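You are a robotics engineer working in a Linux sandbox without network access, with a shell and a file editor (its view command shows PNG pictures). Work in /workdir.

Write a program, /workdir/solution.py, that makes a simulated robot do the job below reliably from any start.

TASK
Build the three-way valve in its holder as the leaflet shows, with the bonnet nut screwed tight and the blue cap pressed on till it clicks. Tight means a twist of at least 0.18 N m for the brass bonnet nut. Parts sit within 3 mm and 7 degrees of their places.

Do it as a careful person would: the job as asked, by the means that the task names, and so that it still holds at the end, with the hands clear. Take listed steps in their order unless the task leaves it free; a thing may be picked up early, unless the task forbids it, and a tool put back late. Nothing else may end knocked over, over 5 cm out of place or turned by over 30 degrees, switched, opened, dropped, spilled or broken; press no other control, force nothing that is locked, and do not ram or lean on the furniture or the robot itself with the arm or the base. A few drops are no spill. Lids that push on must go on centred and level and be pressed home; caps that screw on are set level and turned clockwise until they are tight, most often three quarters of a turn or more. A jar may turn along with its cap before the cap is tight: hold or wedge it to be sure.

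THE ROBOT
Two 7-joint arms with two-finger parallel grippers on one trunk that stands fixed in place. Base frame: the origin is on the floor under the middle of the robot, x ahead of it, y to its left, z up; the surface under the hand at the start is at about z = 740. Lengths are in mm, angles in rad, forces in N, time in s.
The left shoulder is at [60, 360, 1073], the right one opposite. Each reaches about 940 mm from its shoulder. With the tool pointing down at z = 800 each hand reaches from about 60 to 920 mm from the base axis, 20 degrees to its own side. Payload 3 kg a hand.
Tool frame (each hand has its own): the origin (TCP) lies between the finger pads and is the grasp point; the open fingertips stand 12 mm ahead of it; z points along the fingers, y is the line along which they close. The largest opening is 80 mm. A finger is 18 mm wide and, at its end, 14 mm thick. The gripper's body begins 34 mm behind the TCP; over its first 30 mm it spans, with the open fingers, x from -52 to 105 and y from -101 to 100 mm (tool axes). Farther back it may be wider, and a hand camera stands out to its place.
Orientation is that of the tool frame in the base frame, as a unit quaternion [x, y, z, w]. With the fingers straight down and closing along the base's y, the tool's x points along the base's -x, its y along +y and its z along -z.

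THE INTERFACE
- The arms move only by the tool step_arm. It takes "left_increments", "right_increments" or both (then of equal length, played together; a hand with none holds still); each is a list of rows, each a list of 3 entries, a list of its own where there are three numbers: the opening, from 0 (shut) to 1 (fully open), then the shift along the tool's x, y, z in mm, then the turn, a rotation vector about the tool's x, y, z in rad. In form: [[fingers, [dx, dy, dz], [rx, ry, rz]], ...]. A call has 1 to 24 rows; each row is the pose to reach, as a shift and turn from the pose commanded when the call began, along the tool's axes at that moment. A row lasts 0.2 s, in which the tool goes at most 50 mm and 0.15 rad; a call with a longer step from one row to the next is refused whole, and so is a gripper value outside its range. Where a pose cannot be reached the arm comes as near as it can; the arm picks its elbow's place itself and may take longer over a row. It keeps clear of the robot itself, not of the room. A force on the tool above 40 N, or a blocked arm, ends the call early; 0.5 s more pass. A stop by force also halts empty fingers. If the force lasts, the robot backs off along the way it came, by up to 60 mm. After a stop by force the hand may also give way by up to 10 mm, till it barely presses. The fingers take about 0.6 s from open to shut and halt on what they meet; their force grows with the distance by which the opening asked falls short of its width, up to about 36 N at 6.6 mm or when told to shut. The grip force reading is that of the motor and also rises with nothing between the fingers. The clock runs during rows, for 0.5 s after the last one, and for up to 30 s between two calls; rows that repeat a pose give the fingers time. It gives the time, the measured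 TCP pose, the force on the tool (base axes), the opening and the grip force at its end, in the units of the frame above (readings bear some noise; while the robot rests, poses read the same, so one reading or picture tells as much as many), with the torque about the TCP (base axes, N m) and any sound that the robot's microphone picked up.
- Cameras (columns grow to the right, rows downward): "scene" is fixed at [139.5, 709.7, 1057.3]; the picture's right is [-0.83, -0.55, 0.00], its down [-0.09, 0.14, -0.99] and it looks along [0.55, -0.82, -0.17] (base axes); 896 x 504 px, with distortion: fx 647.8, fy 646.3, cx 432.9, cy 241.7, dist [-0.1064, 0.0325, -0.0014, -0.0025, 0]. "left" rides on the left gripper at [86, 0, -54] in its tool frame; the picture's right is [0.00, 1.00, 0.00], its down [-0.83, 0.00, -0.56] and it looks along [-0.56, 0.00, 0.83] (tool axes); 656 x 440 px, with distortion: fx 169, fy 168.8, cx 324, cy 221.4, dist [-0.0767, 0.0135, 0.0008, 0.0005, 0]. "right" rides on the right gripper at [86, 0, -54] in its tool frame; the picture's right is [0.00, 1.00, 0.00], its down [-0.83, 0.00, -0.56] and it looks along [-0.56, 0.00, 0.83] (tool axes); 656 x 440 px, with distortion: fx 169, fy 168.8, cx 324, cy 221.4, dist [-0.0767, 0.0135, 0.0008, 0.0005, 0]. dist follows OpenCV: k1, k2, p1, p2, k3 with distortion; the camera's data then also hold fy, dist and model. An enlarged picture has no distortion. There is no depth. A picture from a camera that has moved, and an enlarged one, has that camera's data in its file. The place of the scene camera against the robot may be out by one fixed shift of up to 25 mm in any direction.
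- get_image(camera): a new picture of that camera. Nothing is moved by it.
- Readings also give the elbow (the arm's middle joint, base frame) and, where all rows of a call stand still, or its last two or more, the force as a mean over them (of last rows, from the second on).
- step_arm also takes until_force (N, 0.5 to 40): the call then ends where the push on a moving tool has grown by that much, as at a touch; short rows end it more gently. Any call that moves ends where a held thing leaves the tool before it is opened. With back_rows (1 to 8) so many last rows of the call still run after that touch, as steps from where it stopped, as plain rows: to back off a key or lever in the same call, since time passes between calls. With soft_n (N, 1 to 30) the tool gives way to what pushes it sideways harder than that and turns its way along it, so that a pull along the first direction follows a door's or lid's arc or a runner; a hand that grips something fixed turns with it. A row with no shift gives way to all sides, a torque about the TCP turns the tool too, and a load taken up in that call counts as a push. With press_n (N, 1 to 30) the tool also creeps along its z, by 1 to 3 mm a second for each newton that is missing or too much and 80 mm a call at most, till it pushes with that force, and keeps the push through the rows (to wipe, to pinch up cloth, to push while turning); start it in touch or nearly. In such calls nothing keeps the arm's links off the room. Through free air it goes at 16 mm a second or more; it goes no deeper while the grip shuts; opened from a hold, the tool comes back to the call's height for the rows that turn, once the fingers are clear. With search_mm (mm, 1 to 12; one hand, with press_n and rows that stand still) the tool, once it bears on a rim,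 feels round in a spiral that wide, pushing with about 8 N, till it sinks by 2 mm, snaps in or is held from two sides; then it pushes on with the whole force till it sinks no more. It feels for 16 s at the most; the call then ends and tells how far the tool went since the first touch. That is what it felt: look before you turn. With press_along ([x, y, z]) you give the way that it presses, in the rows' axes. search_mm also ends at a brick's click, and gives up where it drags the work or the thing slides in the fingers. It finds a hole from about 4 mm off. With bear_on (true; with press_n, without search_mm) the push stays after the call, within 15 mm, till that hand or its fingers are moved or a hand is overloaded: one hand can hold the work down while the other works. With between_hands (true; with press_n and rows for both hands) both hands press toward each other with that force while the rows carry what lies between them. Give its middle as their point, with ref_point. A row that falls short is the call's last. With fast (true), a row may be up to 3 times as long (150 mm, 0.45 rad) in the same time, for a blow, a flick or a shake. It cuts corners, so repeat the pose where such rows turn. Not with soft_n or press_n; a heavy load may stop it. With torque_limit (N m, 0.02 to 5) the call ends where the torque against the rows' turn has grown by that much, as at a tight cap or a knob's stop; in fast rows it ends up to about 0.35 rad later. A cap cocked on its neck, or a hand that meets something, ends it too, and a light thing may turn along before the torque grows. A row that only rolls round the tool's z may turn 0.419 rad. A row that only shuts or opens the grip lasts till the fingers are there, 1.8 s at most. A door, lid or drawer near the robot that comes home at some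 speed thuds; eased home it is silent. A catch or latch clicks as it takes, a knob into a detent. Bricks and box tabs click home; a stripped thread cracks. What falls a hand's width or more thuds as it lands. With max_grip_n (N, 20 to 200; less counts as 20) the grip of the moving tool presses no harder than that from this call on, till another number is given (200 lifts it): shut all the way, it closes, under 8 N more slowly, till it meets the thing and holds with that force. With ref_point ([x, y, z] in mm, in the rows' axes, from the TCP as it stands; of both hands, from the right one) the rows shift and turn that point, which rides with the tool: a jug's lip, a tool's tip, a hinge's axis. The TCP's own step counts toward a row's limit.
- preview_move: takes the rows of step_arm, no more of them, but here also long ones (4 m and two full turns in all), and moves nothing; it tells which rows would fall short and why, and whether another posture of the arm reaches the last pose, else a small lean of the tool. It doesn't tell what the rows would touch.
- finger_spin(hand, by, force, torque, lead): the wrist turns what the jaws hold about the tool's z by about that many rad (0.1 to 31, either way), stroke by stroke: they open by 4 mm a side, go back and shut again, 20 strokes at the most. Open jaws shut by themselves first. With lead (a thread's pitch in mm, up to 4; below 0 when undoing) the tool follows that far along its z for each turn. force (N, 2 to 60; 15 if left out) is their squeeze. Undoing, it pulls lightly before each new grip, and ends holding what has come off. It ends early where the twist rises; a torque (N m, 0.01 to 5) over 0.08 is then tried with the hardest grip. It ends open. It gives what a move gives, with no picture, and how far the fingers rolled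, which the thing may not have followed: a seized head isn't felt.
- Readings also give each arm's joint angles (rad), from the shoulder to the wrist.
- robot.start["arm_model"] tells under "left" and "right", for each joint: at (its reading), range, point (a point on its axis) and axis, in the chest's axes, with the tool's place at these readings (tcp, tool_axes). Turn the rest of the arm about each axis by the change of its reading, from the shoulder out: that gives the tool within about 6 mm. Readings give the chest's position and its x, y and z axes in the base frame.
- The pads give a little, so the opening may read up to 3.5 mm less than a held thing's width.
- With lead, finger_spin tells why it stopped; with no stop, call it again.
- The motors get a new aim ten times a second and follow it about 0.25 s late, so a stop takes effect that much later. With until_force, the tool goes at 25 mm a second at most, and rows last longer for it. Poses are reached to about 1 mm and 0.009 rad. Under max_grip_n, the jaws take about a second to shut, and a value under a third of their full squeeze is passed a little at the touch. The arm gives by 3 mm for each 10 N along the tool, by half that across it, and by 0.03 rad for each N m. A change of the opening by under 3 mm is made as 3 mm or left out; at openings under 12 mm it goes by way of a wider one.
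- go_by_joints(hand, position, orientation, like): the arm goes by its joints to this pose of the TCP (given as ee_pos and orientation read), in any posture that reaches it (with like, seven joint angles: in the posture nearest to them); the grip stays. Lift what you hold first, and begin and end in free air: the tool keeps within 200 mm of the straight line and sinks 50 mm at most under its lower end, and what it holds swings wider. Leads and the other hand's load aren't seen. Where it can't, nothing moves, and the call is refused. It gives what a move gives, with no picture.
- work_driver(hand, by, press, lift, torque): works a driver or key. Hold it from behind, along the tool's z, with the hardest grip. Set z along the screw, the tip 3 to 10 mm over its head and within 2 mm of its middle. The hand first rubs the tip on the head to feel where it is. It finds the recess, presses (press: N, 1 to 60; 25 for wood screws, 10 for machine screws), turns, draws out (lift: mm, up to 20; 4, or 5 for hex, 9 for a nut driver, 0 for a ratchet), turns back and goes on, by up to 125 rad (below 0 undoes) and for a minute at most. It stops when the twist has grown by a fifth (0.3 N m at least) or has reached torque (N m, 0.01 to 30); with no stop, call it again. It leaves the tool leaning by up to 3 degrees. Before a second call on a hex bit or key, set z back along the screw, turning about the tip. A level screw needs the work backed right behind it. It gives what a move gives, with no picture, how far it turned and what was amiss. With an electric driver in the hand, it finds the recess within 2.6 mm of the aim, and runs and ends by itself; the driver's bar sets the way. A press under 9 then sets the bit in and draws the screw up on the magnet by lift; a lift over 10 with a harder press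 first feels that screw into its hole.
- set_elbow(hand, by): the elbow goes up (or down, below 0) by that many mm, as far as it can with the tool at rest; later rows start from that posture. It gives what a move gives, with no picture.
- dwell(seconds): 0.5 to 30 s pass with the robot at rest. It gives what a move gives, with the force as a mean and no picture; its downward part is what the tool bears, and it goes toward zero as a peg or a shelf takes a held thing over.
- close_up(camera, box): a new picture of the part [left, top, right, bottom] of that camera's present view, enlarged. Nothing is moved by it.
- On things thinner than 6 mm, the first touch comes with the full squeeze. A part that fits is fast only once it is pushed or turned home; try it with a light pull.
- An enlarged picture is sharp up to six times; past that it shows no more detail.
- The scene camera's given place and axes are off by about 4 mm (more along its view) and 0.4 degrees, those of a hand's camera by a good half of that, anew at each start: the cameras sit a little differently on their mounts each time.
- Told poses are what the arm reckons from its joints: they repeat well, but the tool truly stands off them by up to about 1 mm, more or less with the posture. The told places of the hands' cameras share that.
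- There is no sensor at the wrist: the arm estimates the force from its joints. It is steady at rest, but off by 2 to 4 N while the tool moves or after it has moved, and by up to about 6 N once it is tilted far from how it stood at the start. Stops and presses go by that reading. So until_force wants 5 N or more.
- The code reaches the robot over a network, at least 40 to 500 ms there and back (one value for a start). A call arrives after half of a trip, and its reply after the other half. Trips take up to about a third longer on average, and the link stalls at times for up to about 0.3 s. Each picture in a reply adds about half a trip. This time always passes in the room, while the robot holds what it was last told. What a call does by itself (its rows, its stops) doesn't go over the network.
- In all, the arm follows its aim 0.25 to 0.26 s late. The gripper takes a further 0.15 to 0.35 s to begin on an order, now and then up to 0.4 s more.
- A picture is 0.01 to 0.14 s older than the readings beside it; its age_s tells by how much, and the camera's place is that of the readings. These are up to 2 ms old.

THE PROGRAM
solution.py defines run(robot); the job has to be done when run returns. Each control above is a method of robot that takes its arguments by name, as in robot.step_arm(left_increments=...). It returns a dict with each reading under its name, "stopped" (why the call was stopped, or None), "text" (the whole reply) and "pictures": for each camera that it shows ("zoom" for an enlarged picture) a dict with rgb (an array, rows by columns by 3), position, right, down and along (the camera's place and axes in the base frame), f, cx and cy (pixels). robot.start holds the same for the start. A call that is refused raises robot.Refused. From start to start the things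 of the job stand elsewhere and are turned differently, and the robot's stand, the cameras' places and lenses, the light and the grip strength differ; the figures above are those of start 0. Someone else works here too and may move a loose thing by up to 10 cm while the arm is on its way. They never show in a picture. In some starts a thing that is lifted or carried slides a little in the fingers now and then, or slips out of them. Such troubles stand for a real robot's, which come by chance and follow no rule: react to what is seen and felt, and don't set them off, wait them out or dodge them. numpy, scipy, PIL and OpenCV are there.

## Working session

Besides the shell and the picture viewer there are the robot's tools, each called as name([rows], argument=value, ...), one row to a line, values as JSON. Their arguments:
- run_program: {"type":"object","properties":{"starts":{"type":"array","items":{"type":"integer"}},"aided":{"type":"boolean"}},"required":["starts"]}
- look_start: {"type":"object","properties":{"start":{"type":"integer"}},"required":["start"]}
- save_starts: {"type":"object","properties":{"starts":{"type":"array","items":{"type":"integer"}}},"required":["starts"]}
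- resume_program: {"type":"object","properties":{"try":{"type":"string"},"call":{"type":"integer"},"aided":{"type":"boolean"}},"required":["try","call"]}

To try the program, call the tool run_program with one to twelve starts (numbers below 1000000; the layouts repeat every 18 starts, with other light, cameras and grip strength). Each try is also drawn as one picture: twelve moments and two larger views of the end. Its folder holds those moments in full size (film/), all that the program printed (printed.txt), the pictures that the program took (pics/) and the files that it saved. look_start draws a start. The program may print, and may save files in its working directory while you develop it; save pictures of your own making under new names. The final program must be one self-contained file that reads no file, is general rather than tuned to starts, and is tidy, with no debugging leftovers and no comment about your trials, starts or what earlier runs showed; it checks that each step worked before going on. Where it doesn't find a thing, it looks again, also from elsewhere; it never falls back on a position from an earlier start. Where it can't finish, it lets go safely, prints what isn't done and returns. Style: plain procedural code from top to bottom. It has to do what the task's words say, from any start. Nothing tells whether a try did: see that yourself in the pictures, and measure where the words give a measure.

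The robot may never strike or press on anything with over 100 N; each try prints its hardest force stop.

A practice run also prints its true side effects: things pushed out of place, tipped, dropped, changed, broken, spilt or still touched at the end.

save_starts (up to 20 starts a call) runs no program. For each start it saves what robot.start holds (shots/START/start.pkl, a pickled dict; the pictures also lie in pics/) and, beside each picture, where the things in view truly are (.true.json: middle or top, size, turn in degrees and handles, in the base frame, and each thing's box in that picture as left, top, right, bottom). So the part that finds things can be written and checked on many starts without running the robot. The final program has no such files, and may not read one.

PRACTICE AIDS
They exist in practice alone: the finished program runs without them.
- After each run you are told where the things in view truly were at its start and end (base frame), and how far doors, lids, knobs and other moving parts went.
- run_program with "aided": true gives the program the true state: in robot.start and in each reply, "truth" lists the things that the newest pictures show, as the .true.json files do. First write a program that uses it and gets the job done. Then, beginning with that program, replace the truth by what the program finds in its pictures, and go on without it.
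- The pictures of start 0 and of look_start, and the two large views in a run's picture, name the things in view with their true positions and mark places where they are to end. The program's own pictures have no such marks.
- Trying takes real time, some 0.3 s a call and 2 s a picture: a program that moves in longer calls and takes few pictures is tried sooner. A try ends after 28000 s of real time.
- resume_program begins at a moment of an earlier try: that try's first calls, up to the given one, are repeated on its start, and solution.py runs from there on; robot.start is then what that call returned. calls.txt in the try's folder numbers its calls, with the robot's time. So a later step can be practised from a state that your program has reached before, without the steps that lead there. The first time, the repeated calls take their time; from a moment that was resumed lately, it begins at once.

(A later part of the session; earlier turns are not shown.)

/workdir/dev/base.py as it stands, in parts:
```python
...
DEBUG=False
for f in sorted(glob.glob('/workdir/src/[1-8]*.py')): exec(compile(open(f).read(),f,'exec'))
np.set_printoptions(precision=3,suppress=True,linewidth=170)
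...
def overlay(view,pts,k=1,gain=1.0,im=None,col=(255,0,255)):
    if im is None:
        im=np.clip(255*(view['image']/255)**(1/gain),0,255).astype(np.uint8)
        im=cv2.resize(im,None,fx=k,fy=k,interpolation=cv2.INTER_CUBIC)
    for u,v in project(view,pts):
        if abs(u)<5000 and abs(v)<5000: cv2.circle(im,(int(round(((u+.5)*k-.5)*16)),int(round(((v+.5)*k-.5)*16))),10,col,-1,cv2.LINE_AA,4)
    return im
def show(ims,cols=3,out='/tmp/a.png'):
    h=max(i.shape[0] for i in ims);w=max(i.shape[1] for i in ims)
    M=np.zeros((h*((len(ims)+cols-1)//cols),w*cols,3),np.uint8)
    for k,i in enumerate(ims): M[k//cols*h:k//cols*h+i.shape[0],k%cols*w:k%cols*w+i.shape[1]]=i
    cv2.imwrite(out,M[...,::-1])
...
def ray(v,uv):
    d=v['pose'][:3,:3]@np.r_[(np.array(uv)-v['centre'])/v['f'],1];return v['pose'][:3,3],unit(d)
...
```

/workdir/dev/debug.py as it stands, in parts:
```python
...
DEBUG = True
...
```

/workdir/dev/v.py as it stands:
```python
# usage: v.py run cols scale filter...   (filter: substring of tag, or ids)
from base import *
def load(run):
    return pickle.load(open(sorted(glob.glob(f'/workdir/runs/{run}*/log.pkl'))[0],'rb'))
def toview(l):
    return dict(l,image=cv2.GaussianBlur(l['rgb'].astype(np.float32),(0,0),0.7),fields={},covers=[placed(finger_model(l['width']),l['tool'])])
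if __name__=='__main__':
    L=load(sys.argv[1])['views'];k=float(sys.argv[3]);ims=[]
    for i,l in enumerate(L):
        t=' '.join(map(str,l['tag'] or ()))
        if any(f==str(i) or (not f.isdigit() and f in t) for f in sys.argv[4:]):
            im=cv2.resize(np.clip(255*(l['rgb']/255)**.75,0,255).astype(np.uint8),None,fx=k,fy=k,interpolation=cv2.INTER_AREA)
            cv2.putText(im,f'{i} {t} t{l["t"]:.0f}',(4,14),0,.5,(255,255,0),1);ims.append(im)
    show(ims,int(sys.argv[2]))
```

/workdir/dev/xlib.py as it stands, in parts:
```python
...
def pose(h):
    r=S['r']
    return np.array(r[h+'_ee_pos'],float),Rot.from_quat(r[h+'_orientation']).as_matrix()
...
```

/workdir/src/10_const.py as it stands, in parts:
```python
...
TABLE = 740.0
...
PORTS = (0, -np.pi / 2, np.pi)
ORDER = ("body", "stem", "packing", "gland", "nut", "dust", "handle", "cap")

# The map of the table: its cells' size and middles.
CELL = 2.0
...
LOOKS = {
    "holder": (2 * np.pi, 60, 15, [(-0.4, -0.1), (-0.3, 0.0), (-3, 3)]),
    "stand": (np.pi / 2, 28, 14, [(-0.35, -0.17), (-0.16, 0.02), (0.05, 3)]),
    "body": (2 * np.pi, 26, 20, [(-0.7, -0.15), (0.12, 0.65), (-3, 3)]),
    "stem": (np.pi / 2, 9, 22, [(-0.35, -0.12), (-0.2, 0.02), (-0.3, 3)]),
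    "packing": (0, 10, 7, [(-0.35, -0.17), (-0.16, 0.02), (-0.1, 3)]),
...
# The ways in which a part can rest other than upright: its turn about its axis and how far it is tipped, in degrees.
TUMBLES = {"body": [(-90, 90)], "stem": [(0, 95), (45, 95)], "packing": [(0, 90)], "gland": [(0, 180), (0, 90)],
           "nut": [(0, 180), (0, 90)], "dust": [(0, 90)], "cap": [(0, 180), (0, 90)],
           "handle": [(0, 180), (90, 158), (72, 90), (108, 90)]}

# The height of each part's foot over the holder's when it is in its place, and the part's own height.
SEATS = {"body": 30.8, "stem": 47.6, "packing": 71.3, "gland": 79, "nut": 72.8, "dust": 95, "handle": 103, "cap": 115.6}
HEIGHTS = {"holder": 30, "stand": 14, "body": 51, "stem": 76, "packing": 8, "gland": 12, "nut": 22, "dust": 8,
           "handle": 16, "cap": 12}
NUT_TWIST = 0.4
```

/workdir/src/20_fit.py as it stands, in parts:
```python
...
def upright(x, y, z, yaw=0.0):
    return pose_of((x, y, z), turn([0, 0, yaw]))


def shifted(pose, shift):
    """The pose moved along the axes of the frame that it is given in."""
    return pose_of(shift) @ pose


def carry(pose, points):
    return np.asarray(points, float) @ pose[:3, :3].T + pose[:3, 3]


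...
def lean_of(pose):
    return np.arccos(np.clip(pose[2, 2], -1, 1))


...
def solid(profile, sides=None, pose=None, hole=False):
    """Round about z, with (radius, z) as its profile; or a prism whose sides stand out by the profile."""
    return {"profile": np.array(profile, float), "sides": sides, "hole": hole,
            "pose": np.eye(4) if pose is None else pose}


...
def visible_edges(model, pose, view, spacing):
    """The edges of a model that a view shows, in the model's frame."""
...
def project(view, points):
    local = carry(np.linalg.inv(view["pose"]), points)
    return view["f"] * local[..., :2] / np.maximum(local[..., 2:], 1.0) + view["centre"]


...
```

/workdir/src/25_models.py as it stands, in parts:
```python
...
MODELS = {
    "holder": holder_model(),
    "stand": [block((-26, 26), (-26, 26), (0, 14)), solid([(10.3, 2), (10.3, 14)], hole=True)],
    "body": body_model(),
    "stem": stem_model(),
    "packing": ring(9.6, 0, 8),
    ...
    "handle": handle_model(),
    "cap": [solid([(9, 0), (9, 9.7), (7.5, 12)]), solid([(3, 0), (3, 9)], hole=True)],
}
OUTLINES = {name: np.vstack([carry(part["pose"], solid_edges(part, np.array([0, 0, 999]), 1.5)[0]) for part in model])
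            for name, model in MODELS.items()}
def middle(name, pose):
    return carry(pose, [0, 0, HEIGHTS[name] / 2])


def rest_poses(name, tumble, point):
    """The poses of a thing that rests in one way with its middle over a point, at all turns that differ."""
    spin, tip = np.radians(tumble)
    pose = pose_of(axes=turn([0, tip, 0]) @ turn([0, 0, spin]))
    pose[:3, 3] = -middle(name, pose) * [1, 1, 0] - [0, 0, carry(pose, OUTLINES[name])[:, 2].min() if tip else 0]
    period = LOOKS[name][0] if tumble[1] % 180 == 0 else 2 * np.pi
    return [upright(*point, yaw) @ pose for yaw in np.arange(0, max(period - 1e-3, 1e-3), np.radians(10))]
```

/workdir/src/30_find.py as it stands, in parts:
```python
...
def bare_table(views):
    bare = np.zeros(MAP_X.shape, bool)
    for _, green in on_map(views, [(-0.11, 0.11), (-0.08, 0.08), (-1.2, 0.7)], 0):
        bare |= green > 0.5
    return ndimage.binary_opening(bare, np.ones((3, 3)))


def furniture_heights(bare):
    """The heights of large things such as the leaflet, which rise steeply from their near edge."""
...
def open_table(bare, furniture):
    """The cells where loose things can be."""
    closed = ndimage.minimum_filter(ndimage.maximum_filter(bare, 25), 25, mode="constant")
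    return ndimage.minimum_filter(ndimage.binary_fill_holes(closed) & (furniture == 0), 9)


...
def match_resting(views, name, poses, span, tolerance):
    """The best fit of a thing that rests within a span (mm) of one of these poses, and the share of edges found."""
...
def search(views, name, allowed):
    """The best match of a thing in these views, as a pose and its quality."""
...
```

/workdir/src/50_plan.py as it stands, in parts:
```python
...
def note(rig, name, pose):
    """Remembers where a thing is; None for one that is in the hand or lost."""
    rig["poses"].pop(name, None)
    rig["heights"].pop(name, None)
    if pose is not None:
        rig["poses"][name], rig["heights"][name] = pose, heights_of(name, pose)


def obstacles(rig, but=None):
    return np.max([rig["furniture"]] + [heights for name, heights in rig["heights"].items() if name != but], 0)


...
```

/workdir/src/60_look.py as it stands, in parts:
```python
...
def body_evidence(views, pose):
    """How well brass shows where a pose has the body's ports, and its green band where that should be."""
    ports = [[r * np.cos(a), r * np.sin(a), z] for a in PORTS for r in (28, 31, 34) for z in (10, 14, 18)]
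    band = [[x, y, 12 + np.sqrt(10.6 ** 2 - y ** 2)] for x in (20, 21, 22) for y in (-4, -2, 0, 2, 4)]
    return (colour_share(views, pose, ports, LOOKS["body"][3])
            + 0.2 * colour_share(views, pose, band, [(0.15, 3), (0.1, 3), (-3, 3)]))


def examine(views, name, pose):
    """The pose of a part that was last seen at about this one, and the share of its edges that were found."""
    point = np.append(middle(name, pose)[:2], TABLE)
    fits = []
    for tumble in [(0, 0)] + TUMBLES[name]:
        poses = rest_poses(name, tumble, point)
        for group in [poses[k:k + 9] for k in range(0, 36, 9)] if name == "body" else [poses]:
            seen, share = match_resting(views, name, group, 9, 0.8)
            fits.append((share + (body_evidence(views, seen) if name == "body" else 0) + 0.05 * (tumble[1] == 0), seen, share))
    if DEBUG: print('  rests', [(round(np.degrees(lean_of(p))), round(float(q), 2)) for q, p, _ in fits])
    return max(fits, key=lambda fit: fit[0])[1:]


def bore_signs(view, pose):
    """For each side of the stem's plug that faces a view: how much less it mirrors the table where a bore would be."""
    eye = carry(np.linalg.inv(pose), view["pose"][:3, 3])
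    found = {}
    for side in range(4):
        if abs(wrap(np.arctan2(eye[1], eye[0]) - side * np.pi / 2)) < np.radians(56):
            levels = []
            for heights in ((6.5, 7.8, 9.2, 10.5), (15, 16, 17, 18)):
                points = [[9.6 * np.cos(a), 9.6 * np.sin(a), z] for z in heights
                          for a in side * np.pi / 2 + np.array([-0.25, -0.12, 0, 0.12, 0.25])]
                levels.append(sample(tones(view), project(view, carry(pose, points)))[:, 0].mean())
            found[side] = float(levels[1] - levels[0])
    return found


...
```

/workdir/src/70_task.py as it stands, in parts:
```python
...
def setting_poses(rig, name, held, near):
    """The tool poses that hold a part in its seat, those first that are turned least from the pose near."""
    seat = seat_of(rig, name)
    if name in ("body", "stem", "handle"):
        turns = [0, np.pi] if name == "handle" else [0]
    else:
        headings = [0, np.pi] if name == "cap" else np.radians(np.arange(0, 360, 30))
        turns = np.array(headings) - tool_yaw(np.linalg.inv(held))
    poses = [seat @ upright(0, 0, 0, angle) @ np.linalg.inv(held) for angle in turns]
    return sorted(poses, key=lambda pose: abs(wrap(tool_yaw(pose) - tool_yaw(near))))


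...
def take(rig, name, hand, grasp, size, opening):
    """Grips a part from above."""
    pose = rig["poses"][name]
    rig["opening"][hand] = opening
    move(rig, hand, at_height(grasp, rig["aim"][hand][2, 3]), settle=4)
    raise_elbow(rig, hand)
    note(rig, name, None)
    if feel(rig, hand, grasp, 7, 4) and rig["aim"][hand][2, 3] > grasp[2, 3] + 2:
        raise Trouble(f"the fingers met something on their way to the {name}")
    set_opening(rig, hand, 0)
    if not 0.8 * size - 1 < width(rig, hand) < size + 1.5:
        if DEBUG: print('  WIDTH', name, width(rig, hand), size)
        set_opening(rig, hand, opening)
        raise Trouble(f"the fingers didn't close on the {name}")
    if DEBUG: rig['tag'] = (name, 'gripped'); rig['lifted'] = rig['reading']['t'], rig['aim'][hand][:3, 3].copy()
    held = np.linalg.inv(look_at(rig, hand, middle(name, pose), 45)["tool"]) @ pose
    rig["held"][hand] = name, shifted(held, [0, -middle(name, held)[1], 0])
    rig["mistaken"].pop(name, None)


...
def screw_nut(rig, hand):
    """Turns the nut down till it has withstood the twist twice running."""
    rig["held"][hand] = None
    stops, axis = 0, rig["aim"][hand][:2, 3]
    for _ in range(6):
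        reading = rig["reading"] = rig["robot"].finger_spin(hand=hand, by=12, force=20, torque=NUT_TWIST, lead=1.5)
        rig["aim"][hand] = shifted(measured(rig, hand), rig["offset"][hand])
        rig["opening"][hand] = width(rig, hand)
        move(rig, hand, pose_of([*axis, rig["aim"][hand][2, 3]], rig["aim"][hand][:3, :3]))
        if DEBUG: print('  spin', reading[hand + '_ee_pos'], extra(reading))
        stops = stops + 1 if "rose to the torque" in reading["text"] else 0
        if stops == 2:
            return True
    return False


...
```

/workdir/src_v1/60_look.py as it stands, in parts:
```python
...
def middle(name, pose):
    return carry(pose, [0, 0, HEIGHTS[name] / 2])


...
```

View /tmp/a.png

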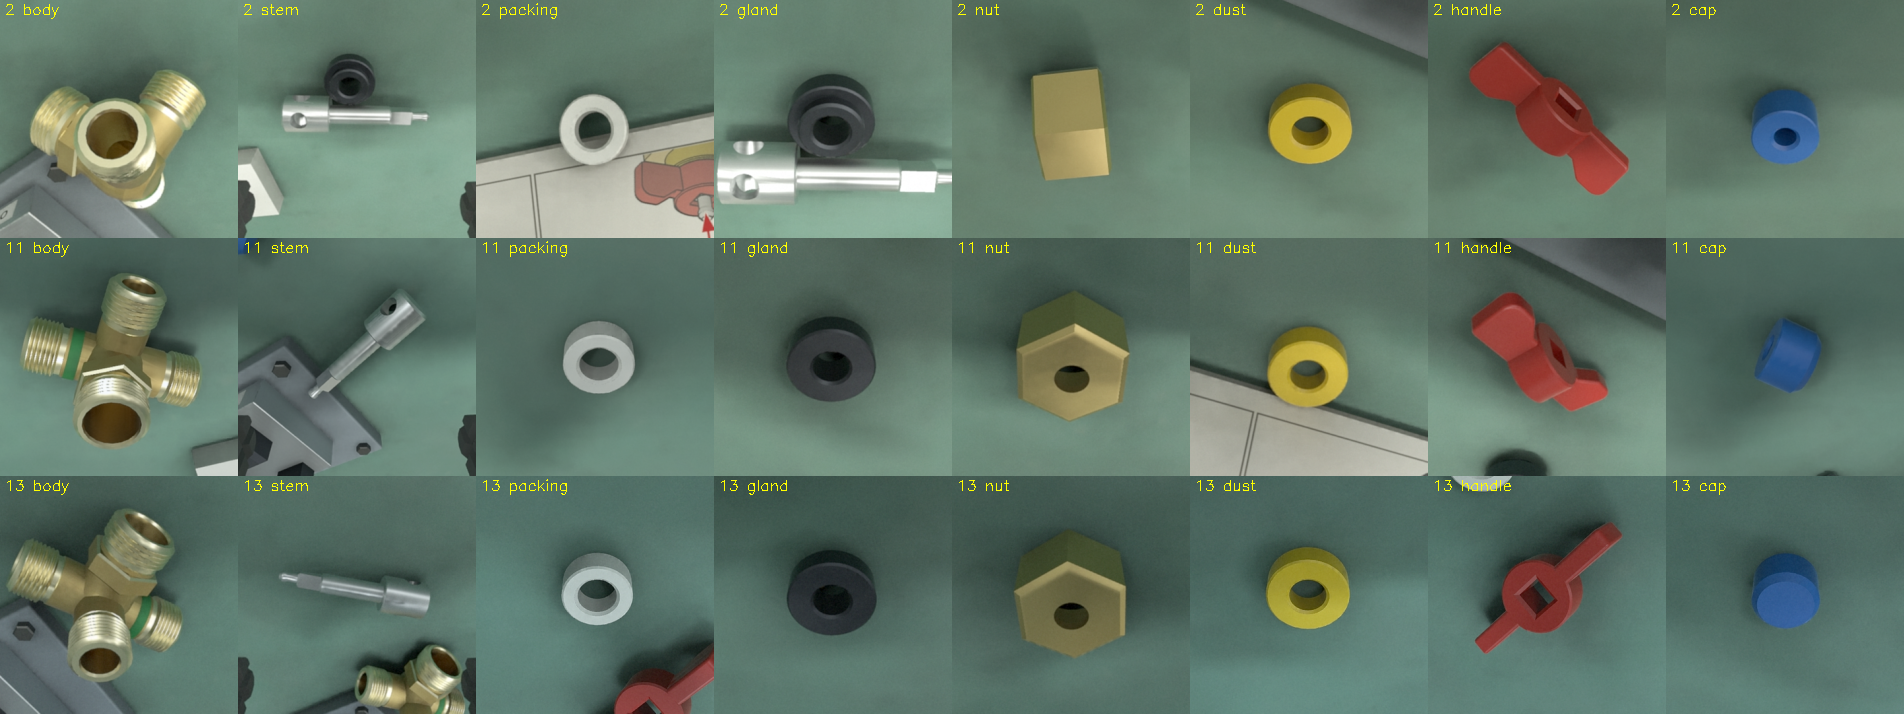

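```bash
cd /workdir; python3 - <<'E'
def sub(p,a,b):
    p='/workdir/src/'+p;s=open(p).read();assert s.count(a)==1,(p,a,s.count(a));open(p,'w').write(s.replace(a,b))
sub('10_const.py','''TUMBLES = {"body": [(-90, 90)], "stem": [(0, 95), (45, 95)], "packing": [(0, 90)], "gland": [(0, 180), (0, 90)],
           "nut": [(0, 180), (0, 90)], "dust": [(0, 90)], "cap": [(0, 180), (0, 90)],
           "handle": [(0, 180), (90, 158), (72, 90), (108, 90)]}''','''TUMBLES = {
    "body": [(-90, 90), (45, 122), (135, 122), (0, 180)],
    "stem": [(0, 90), (45, 90)],
    "packing": [(0, 90)],
    "gland": [(0, 180), (0, 90)],
    "nut": [(0, 180), (0, 90)],
    "dust": [(0, 90)],
    "handle": [(0, 180), (90, 154), (75, 90), (105, 90)],
    "cap": [(0, 180), (0, 90)],
}''')
sub('60_look.py','''    band = [[x, y, 12 + np.sqrt(10.6 ** 2 - y ** 2)] for x in (20, 21, 22) for y in (-4, -2, 0, 2, 4)]
''','''    upward = np.arctan2(pose[2, 2], pose[2, 1])
    band = [[x, 10.6 * np.cos(a), 12 + 10.6 * np.sin(a)] for x in (20, 21, 22) for a in upward + np.arange(-2, 3) / 5]
''')
sub('60_look.py','''            seen, share = match_resting(views, name, group, 9, 0.8)
''','''            seen, share = match_resting(views, name, group, 5 + LOOKS[name][1] / 2, 0.6 + LOOKS[name][1] / 40)
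''')
sub('25_models.py','''solid([(3, 0), (3, 9)], hole=True)]''','''solid([(3.7, 0), (2.9, 0.9), (2.9, 9)], hole=True)]''')
E
cd dev; cat > t1.py <<'E'
from v import *
import time
import base
base.DEBUG=True
for s in sys.argv[1:]:
    D=load(s);L=D['views'];T=D['rig']['aim']['truth']
    for n in ORDER:
        V=[toview(l) for l in L if l['tag']==(n,'tumbled')]
        if not V: continue
        c=np.array(T[n]['centre']);t=time.time()
        P,sh=examine(V,n,upright(c[0]+3,c[1]-2,740))
        o=carry(P,OUTLINES[n]);b=carry(P,(OUTLINES[n].min(0)+OUTLINES[n].max(0))/2)
        print(s[-2:],n,'true tilt',T[n]['tilt'],'got %.0f'%np.degrees(lean_of(P)),'err',(b-c).round(1),'share %.2f'%sh,'%.1fs'%(time.time()-t))
E
export OMP_NUM_THREADS=1 OPENBLAS_NUM_THREADS=1; (python3 t1.py 025_start2 > /tmp/o1 &  python3 t1.py 025_start11 025_start13 > /tmp/o2; wait); cat /tmp/o1 /tmp/o2 | cut -c1-230
```

```text
  rests [(0, 0.81), (0, 0.79), (0, 0.51), (0, 0.84), (89, 0.58), (91, 0.25), (91, 0.91), (89, 0.96), (123, 0.63), (123, 0.87), (121, 1.3), (123, 0.86), (123, 0.91), (124, 0.92), (121, 0.86), (125, 0.84), (180, 0.56), (180, 0.49), 
t2 body true tilt 122 got 121 err [-0.1 -0.8  0.8] share 0.64 57.5s
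  rests [(0, 0.16), (89, 0.6), (90, 0.58)]
t2 stem true tilt 90 got 89 err [-0.1  0.2  0.4] share 0.60 9.3s
  rests [(0, 0.31), (89, 0.33)]
t2 packing true tilt 141 got 89 err [ 1.9 -1.3  0.7] share 0.33 1.3s
  rests [(0, 0.41), (180, 0.72), (90, 0.31)]
t2 gland true tilt 180 got 180 err [-0.  -0.8  0.4] share 0.72 2.1s
  rests [(0, 0.26), (180, 0.18), (90, 0.7)]
t2 nut true tilt 90 got 90 err [ 0.9 -0.1 -0.1] share 0.70 3.5s
  rests [(0, 0.81), (92, 0.25)]
t2 dust true tilt 0 got 0 err [0.9 0.1 0.2] share 0.76 1.7s
  rests [(0, 0.27), (180, 0.18), (155, 0.2), (89, 0.43), (89, 0.63)]
t2 handle true tilt 90 got 89 err [-0.3  0.5  0.7] share 0.63 14.5s
  rests [(0, 0.46), (180, 0.67), (92, 0.32)]
t2 cap true tilt 180 got 180 err [ 0.8  0.6 -0.3] share 0.67 1.4s
  rests [(0, 1.25), (0, 1.23), (0, 1.67), (0, 1.24), (92, 0.68), (92, 1.05), (91, 0.73), (92, 1.0), (124, 0.76), (122, 0.91), (123, 0.72), (123, 1.03), (120, 1.0), (122, 0.63), (124, 0.34), (122, 0.97), (180, 0.64), (180, 0.83), (
11 body true tilt 0 got 0 err [0.5 0.2 1.1] share 0.67 60.3s
  rests [(0, 0.27), (90, 0.38), (90, 0.36)]
11 stem true tilt 86 got 90 err [ 1.3  1.7 -2.2] share 0.38 8.4s
  rests [(0, 0.67), (91, 0.21)]
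11 packing true tilt 180 got 0 err [0.3 1.3 0.6] share 0.62 2.7s
  rests [(0, 0.72), (180, 0.34), (90, 0.25)]
11 gland true tilt 0 got 0 err [ 0.  -0.5  0.6] share 0.67 2.8s
  rests [(0, 0.67), (180, 0.39), (92, 0.25)]
11 nut true tilt 0 got 0 err [-0.9 -0.1  1.2] share 0.62 5.7s
  rests [(0, 0.63), (90, 0.28)]
11 dust true tilt 180 got 0 err [-0.4 -0.4  0.5] share 0.58 1.8s
  rests [(0, 0.27), (180, 0.2), (152, 0.21), (89, 0.33), (90, 0.55)]
11 handle true tilt 90 got 90 err [-0.  -0.4  1.2] share 0.55 14.3s
  rests [(0, 0.3), (180, 0.26), (88, 0.72)]
11 cap true tilt 86 got 88 err [-0.1  1.4  0.3] share 0.72 2.0s
  rests [(0, 1.19), (0, 1.04), (0, 1.32), (0, 1.03), (93, 0.93), (90, 1.27), (89, 0.89), (92, 0.97), (120, 0.75), (122, 1.0), (122, 0.84), (121, 0.94), (123, 0.97), (123, 1.04), (123, 0.81), (121, 1.1), (180, 0.82), (180, 0.38), (
13 body true tilt 90 got 0 err [-0.2 -2.6 -0.8] share 0.43 54.8s
  rests [(0, 0.22), (89, 0.6), (90, 0.4)]
13 stem true tilt 90 got 89 err [-2.6  0.1  0.2] share 0.60 5.6s
  rests [(0, 0.68), (90, 0.25)]
13 packing true tilt 180 got 0 err [-1.2 -1.  -0.2] share 0.63 1.5s
  rests [(0, 0.87), (180, 0.43), (90, 0.32)]
13 gland true tilt 0 got 0 err [-2.   0.2  0. ] share 0.82 2.4s
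  rests [(0, 0.85), (180, 0.58), (89, 0.27)]
13 nut true tilt 0 got 0 err [-0.7  0.2  0.5] share 0.80 3.8s
  rests [(0, 0.73), (91, 0.23)]
13 dust true tilt 180 got 0 err [-1.4 -0.7  0.1] share 0.68 1.7s
  rests [(0, 0.41), (180, 0.39), (153, 0.68), (91, 0.32), (90, 0.25)]
13 handle true tilt 153 got 153 err [-0.7 -1.4 -0. ] share 0.68 9.5s
  rests [(0, 0.85), (180, 0.39), (94, 0.31)]
13 cap true tilt 0 got 0 err [-1.2 -1.2 -0. ] share 0.80 1.4s
```

```bash
cd /workdir; python3 - <<'E'
def sub(p,a,b):
    p='/workdir/src/'+p;s=open(p).read();assert s.count(a)==1,(p,a,s.count(a));open(p,'w').write(s.replace(a,b))
s=open('/workdir/src/60_look.py').read()
a=s.index('def examine(');b=s.index('def bore_signs')
s=s[:a]+'''def examine(views, name, pose):
    """The pose of a part that was last seen at about this one, and the share of its edges that were found."""
    point, radius = np.append(middle(name, pose)[:2], TABLE), LOOKS[name][1]
    fits = []
    for tumble in sorted([(0, 0)] + TUMBLES[name], key=lambda tumble: abs(np.radians(tumble[1]) - lean_of(pose))):
        poses = rest_poses(name, tumble, point)
        groups = [poses[k:k + 9] for k in range(0, 36, 9)] if name == "body" else [poses]
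        found = [match_resting(views, name, group, 5 + radius / 2, 0.6 + radius / 40) for group in groups]
        fits.append(max(found, key=lambda fit: fit[1] + (body_evidence(views, fit[0]) if name == "body" else 0)))
        if DEBUG and name == 'body': print('   ', tumble, [(round(q, 2), round(float(body_evidence(views, p)), 2)) for p, q in found])
        if name in KEYED and fits[-1][1] > 0.55:
            break
    if DEBUG: print('  rests', [(round(np.degrees(lean_of(p))), round(float(q), 2)) for p, q in fits])
    return max(fits, key=lambda fit: fit[1] + 0.03 * fit[0][2, 2])


'''+s[b:]
open('/workdir/src/60_look.py','w').write(s)
sub('10_const.py','''"handle", "cap")
''','''"handle", "cap")
KEYED = ("body", "stem", "handle")
''')
s=open('/workdir/src/70_task.py').read().replace('("body", "stem", "handle")','KEYED');open('/workdir/src/70_task.py','w').write(s)
E
cd dev; cat > t2.py <<'E'
from v import *
import time,base
base.DEBUG=True
for s,ids in [a.split(':') for a in sys.argv[1:]]:
    L=load(s)['views'];ids=[int(i) for i in ids.split(',')] if ids else [i for i,l in enumerate(L) if l['tag']==('body','tumbled')]
    V=[toview(L[i]) for i in ids]
    T=load(s)['rig']['aim'].get('truth')
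    P0=upright(*T['body']['centre'][:2],740) if T else upright(*middle('body',L[ids[0]]['poses']['body'])[:2],740)
    t=time.time();P,sh=examine(V,'body',P0)
    print(s,'got %.0f'%np.degrees(lean_of(P)),P[:3,3].round(1),'share %.2f'%sh,'%.1fs'%(time.time()-t))
E
export OMP_NUM_THREADS=1 OPENBLAS_NUM_THREADS=1; (python3 t2.py 025_start13: 025_start2: 025_start11: > /tmp/o1 &  python3 t2.py 024_start25:73,74 024_start27:53,54 024_start29:41,42 > /tmp/o2; wait); cat /tmp/o1 /tmp/o2 | cut -c1-230
```

```text
    (0, 0) [(0.4, 0.7), (0.35, 0.64), (0.41, 0.83), (0.37, 0.63)]
    (-90, 90) [(0.36, 0.48), (0.56, 0.7), (0.39, 0.45), (0.38, 0.4)]
  rests [(0, 0.41), (90, 0.56)]
025_start13 got 90 [563.4  59.7 754.7] share 0.56 19.4s
    (0, 0) [(0.24, 0.45), (0.23, 0.45), (0.19, 0.2), (0.24, 0.61)]
    (-90, 90) [(0.21, 0.36), (0.23, 0.0), (0.26, 0.7), (0.24, 0.62)]
    (45, 122) [(0.23, 0.41), (0.31, 0.55), (0.65, 0.65), (0.32, 0.55)]
  rests [(0, 0.24), (90, 0.26), (121, 0.65)]
025_start2 got 121 [519.8  22.1 778.6] share 0.65 30.2s
    (0, 0) [(0.6, 0.62), (0.43, 0.63), (0.66, 0.94), (0.5, 0.68)]
  rests [(0, 0.66)]
025_start11 got 0 [496.5 205.8 740.7] share 0.66 11.3s
    (0, 0) [(0.35, 0.59), (0.41, 0.79), (0.35, 0.59), (0.34, 0.5)]
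    (-90, 90) [(0.68, 0.64), (0.32, 0.54), (0.41, 0.71), (0.32, 0.46)]
  rests [(0, 0.41), (89, 0.68)]
024_start25 got 89 [780.2 -37.1 754. ] share 0.68 20.7s
    (0, 0) [(0.42, 0.89), (0.34, 0.57), (0.34, 0.69), (0.3, 0.61)]
    (-90, 90) [(0.42, 0.33), (0.32, 0.65), (0.38, 0.42), (0.51, 0.81)]
    (45, 122) [(0.27, 0.33), (0.27, 0.63), (0.23, 0.31), (0.34, 0.76)]
    (135, 122) [(0.28, 0.57), (0.29, 0.84), (0.31, 0.62), (0.38, 0.57)]
    (0, 180) [(0.28, 0.52), (0.23, 0.31), (0.21, 0.33), (0.21, 0.45)]
  rests [(0, 0.42), (90, 0.51), (122, 0.34), (122, 0.29), (180, 0.28)]
024_start27 got 90 [ 594.6 -273.5  755.4] share 0.51 53.4s
    (0, 0) [(0.26, 0.78), (0.26, 0.63), (0.19, 0.04), (0.23, 0.6)]
    (-90, 90) [(0.21, 0.74), (0.22, 0.85), (0.22, 0.79), (0.22, 0.66)]
    (45, 122) [(0.27, 0.81), (0.27, 0.67), (0.31, 0.95), (0.25, 0.65)]
    (135, 122) [(0.23, 0.63), (0.3, 0.86), (0.32, 0.85), (0.24, 0.67)]
    (0, 180) [(0.23, 0.52), (0.35, 0.53), (0.3, 0.46), (0.41, 0.71)]
  rests [(0, 0.26), (91, 0.22), (123, 0.31), (124, 0.32), (180, 0.41)]
024_start29 got 180 [818.8 216.6 789.3] share 0.41 57.7s
```

```bash
cd /workdir; python3 - <<'E'
def sub(p,a,b):
    p='/workdir/src/'+p;s=open(p).read();assert s.count(a)==1,(p,a,s.count(a));open(p,'w').write(s.replace(a,b))
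sub('25_models.py','''    return carry(pose, [0, 0, HEIGHTS[name] / 2])''','''    return carry(pose, MIDDLES.get(name, [0, 0, HEIGHTS[name] / 2]))''')
sub('10_const.py','''NUT_TWIST''','''MIDDLES = {"body": (0, -6, 19)}
NUT_TWIST''')
sub('70_task.py','''    rig["held"][hand] = name, shifted(held, [0, -middle(name, held)[1], 0])
''','''    held[1, 3] = (np.linalg.inv(grasp) @ pose)[1, 3]
    rig["held"][hand] = name, held
''')
E
cd dev; cat > t3.py <<'E'
from v import *
import time,base
base.DEBUG=False
for s in sys.argv[1:]:
    D=load(s);L=D['views'];T=D['rig']['aim'].get('truth')
    V=[toview(l) for l in L if l['tag']==('survey',)]
    rig={'poses':{},'heights':{},'mistaken':{}}
    bare=bare_table(V);rig['furniture']=furniture_heights(bare);rig['table']=open_table(bare,rig['furniture'])
    note(rig,'holder',D['rig']['poses']['holder'])
    for n in sorted(('stand',)+ORDER,key=lambda n:-LOOKS[n][1]):
        t=time.time()
        P,sh=search(V,n,rig['table']&(obstacles(rig)==0))
        if sh>.3: note(rig,n,P)
        if n in T and P is not None:
            b=carry(P,(OUTLINES[n].min(0)+OUTLINES[n].max(0))/2)
            print(s[-2:],n,'true tilt',T[n]['tilt'],'got %.0f'%np.degrees(lean_of(P)),'err',(b-T[n]['centre']).round(1),'share %.2f'%sh,'%.1fs'%(time.time()-t))
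E
export OMP_NUM_THREADS=1 OPENBLAS_NUM_THREADS=1; (python3 t3.py 025_start13 025_start2 > /tmp/o1 &  (python3 t2.py 024_start29:41,42 ;python3 t3.py 025_start11) > /tmp/o2; wait); cat /tmp/o1 /tmp/o2 | cut -c1-230
```

```text
13 body true tilt 90 got 91 err [-2.  -0.3 -0. ] share 0.46 40.2s
13 nut true tilt 0 got 0 err [-1.5 -0.2 -0.3] share 0.70 1.4s
13 handle true tilt 153 got 157 err [-1.8 -1.1 -0.2] share 0.48 7.2s
13 gland true tilt 0 got 0 err [-3.2  1.   0. ] share 0.77 0.8s
13 dust true tilt 180 got 0 err [-0.5 -1.8 -0. ] share 0.79 0.8s
13 packing true tilt 180 got 0 err [-1.4 -1.7  0. ] share 0.65 0.7s
13 stem true tilt 90 got 93 err [-2.9 -1.1 -2.3] share 0.50 18.8s
13 cap true tilt 0 got 0 err [-2.2 -1.1 -0.1] share 0.70 1.4s
t2 body true tilt 122 got 121 err [-0.2 -1.3  0.5] share 0.62 29.4s
t2 nut true tilt 90 got 91 err [ 1.4 -0.6 -0.2] share 0.77 5.3s
t2 handle true tilt 90 got 89 err [ 1.6 -0.3  0.1] share 0.75 3.9s
t2 gland true tilt 180 got 0 err [-2.2 -2.  -0. ] share 0.70 1.1s
t2 dust true tilt 0 got 0 err [ 0.9 -1.   0.2] share 0.54 1.3s
t2 packing true tilt 141 got 90 err [-1.2  4.4  0.6] share 0.42 7.9s
t2 stem true tilt 90 got 90 err [-1.5 -0.7 -0.1] share 0.53 5.1s
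t2 cap true tilt 180 got 0 err [ 2. -1. -0.] share 0.74 1.3s
    (0, 0) [(0.24, 0.71), (0.18, 0.59), (0.2, 0.57), (0.24, 0.63)]
    (-90, 90) [(0.2, 0.66), (0.23, 0.85), (0.23, 0.75), (0.23, 0.73)]
    (45, 122) [(0.28, 0.8), (0.26, 0.67), (0.29, 0.85), (0.26, 0.65)]
    (135, 122) [(0.23, 0.61), (0.3, 0.86), (0.3, 0.8), (0.23, 0.46)]
    (0, 180) [(0.23, 0.52), (0.21, 0.61), (0.22, 0.43), (0.42, 0.71)]
  rests [(0, 0.24), (90, 0.23), (123, 0.29), (123, 0.3), (180, 0.42)]
024_start29 got 180 [818.8 216.6 789.3] share 0.42 49.2s
11 body true tilt 0 got 0 err [0.6 0.1 0.3] share 0.69 7.4s
11 nut true tilt 0 got 0 err [-2.7  1.3  0.1] share 0.60 1.3s
11 handle true tilt 90 got 89 err [0.  1.3 0.5] share 0.69 8.5s
11 gland true tilt 0 got 0 err [-0.2  0.8  0.2] share 0.78 0.9s
11 dust true tilt 180 got 0 err [-0.7  0.4 -0. ] share 0.79 0.9s
11 packing true tilt 180 got 0 err [-0.   0.9  0.1] share 0.50 1.2s
11 stem true tilt 86 got 88 err [ 0.5  0.1 -1.3] share 0.52 21.4s
11 cap true tilt 86 got 89 err [-0.5  1.5  0.3] share 0.62 1.4s
```

```bash
cd /workdir/dev; cat > t4.py <<'E'
from v import *
L=load('024_start29')['views'];V=[toview(L[i]) for i in (41,42)]
print(L[41]['poses']['body'][:3,3])
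ims=[]
for tum in ((45,122),(135,122)):
    poses=rest_poses('body',tum,np.array([818,215,740.]))
    P,sh=max([match_resting(V,'body',poses[k:k+6],24,1.3) for k in range(0,36,6)],key=lambda f:f[1])
    print(tum,P[:3,3],middle('body',P),sh)
    ims+=[overlay(v,carry(P,visible_edges(MODELS['body'],P,v,1.0)[0])) for v in V]
show(ims,2)
E
python3 t4.py
```

```text
[819.211 210.052 740.005]
(45, 122) [826.14  226.045 778.594] [815.31  216.963 764.551] 0.28755555555555556
(135, 122) [827.843 224.866 777.995] [823.319 211.18  764.239] 0.3434216057166877
```

View /tmp/a.png

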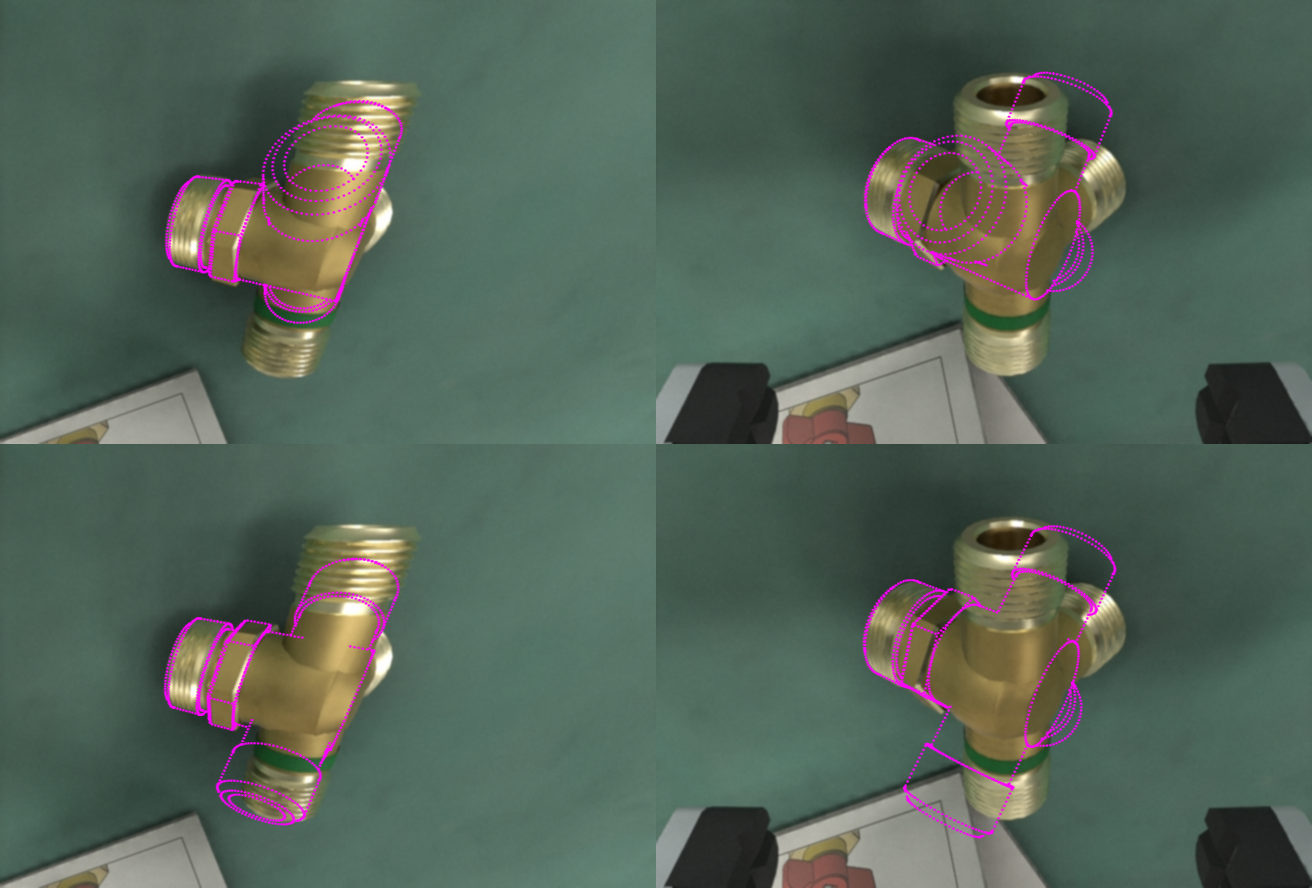

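```bash
cd /workdir/dev; cat > t4.py <<'E'
from v import *
L=load('024_start29')['views'];V=[toview(L[i]) for i in (41,42)]
ims=[];R=[]
for tum in ((45,122),(135,122),(20,130),(160,130),(0,140),(180,140),(60,135),(120,135)):
    poses=rest_poses('body',tum,np.array([818,215,740.]))
    P,sh=max([match_resting(V,'body',poses[k:k+12],20,1.6) for k in range(0,36,12)],key=lambda f:f[1])
    d=-P[2,:3]
    print(tum,P[:3,3],middle('body',P),round(sh,2),'spin %.0f tip %.0f'%(-np.degrees(np.arctan2(d[1],d[0])),np.degrees(lean_of(P))));R.append((sh,P))
P=max(R,key=lambda r:r[0])[1]
ims+=[overlay(v,carry(P,visible_edges(MODELS['body'],P,v,1.0)[0])) for v in V]
show(ims,2)
E
python3 t4.py
```

```text
(45, 122) [827.729 224.121 777.889] [816.561 215.418 763.87 ] 0.32 spin 43 tip 124
(135, 122) [827.893 224.786 778.054] [823.348 211.186 764.22 ] 0.32 spin 136 tip 123
(20, 130) [827.349 223.237 782.443] [814.532 215.902 769.068] 0.27 spin 20 tip 128
(160, 130) [828.022 222.141 782.458] [823.726 207.946 769.152] 0.32 spin 162 tip 129
(0, 140) [822.875 222.943 786.763] [810.723 214.825 773.219] 0.35 spin 2 tip 135
(180, 140) [813.962 221.947 786.699] [815.313 208.425 772.128] 0.28 spin -180 tip 140
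(60, 135) [828.656 219.648 784.317] [819.451 214.69  767.356] 0.3 spin 63 tip 134
(120, 135) [820.223 205.339 784.103] [818.505 214.995 766.759] 0.31 spin 120 tip 136
```

View /tmp/a.png

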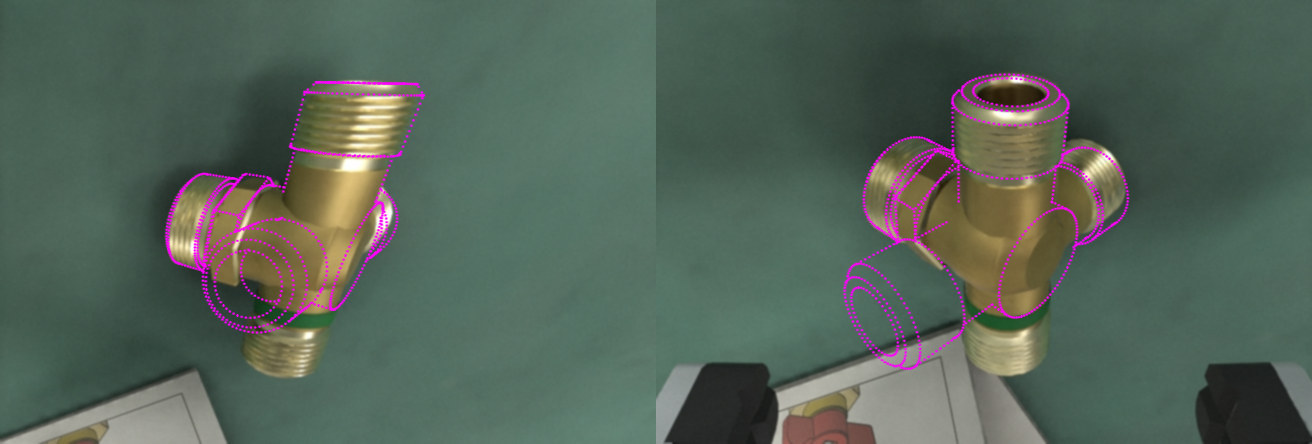

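```bash
cd /workdir/dev; cat > t5.py <<'E'
from v import *
L=load('024_start29')['views'];V=[toview(L[i]) for i in (41,42)]
for n,a,b in (('top',(366,85),(354,93)),('neck',(182,220),(222,178)),('green',(283,362),(349,358)),('right',(375,212),(452,175))):
    A=np.zeros((3,3));B=np.zeros(3)
    for v,uv in zip(V,(a,b)):
        o,d=ray(v,uv);M=np.eye(3)-np.outer(d,d);A+=M;B+=M@o
    p=np.linalg.solve(A,B);print(n,p.round(1),[project(v,p).round() for v in V])
for tum in ((45,122),):
    P=rest_poses('body',tum,np.array([818,215,740.]))[0]
    print(carry(P,[[38,0,12],[0,-38,12],[-38,0,12],[0,0,50]]).round(1))
E
python3 t5.py
```

```text
top [786.9 236.5 778.1] [array([366.,  84.]), array([355.,  94.])]
neck [799.2 190.4 756.2] [array([179., 215.]), array([226., 184.])]
green [848.8 197.7 782.8] [array([284., 364.]), array([348., 356.])]
right [831.4 242.8 754.4] [array([374., 211.]), array([453., 177.])]
[[800.1 246.1 748.5]
 [800.1 192.4 748.5]
 [828.6 192.4 794.1]
 [846.5 219.2 751.1]]
```

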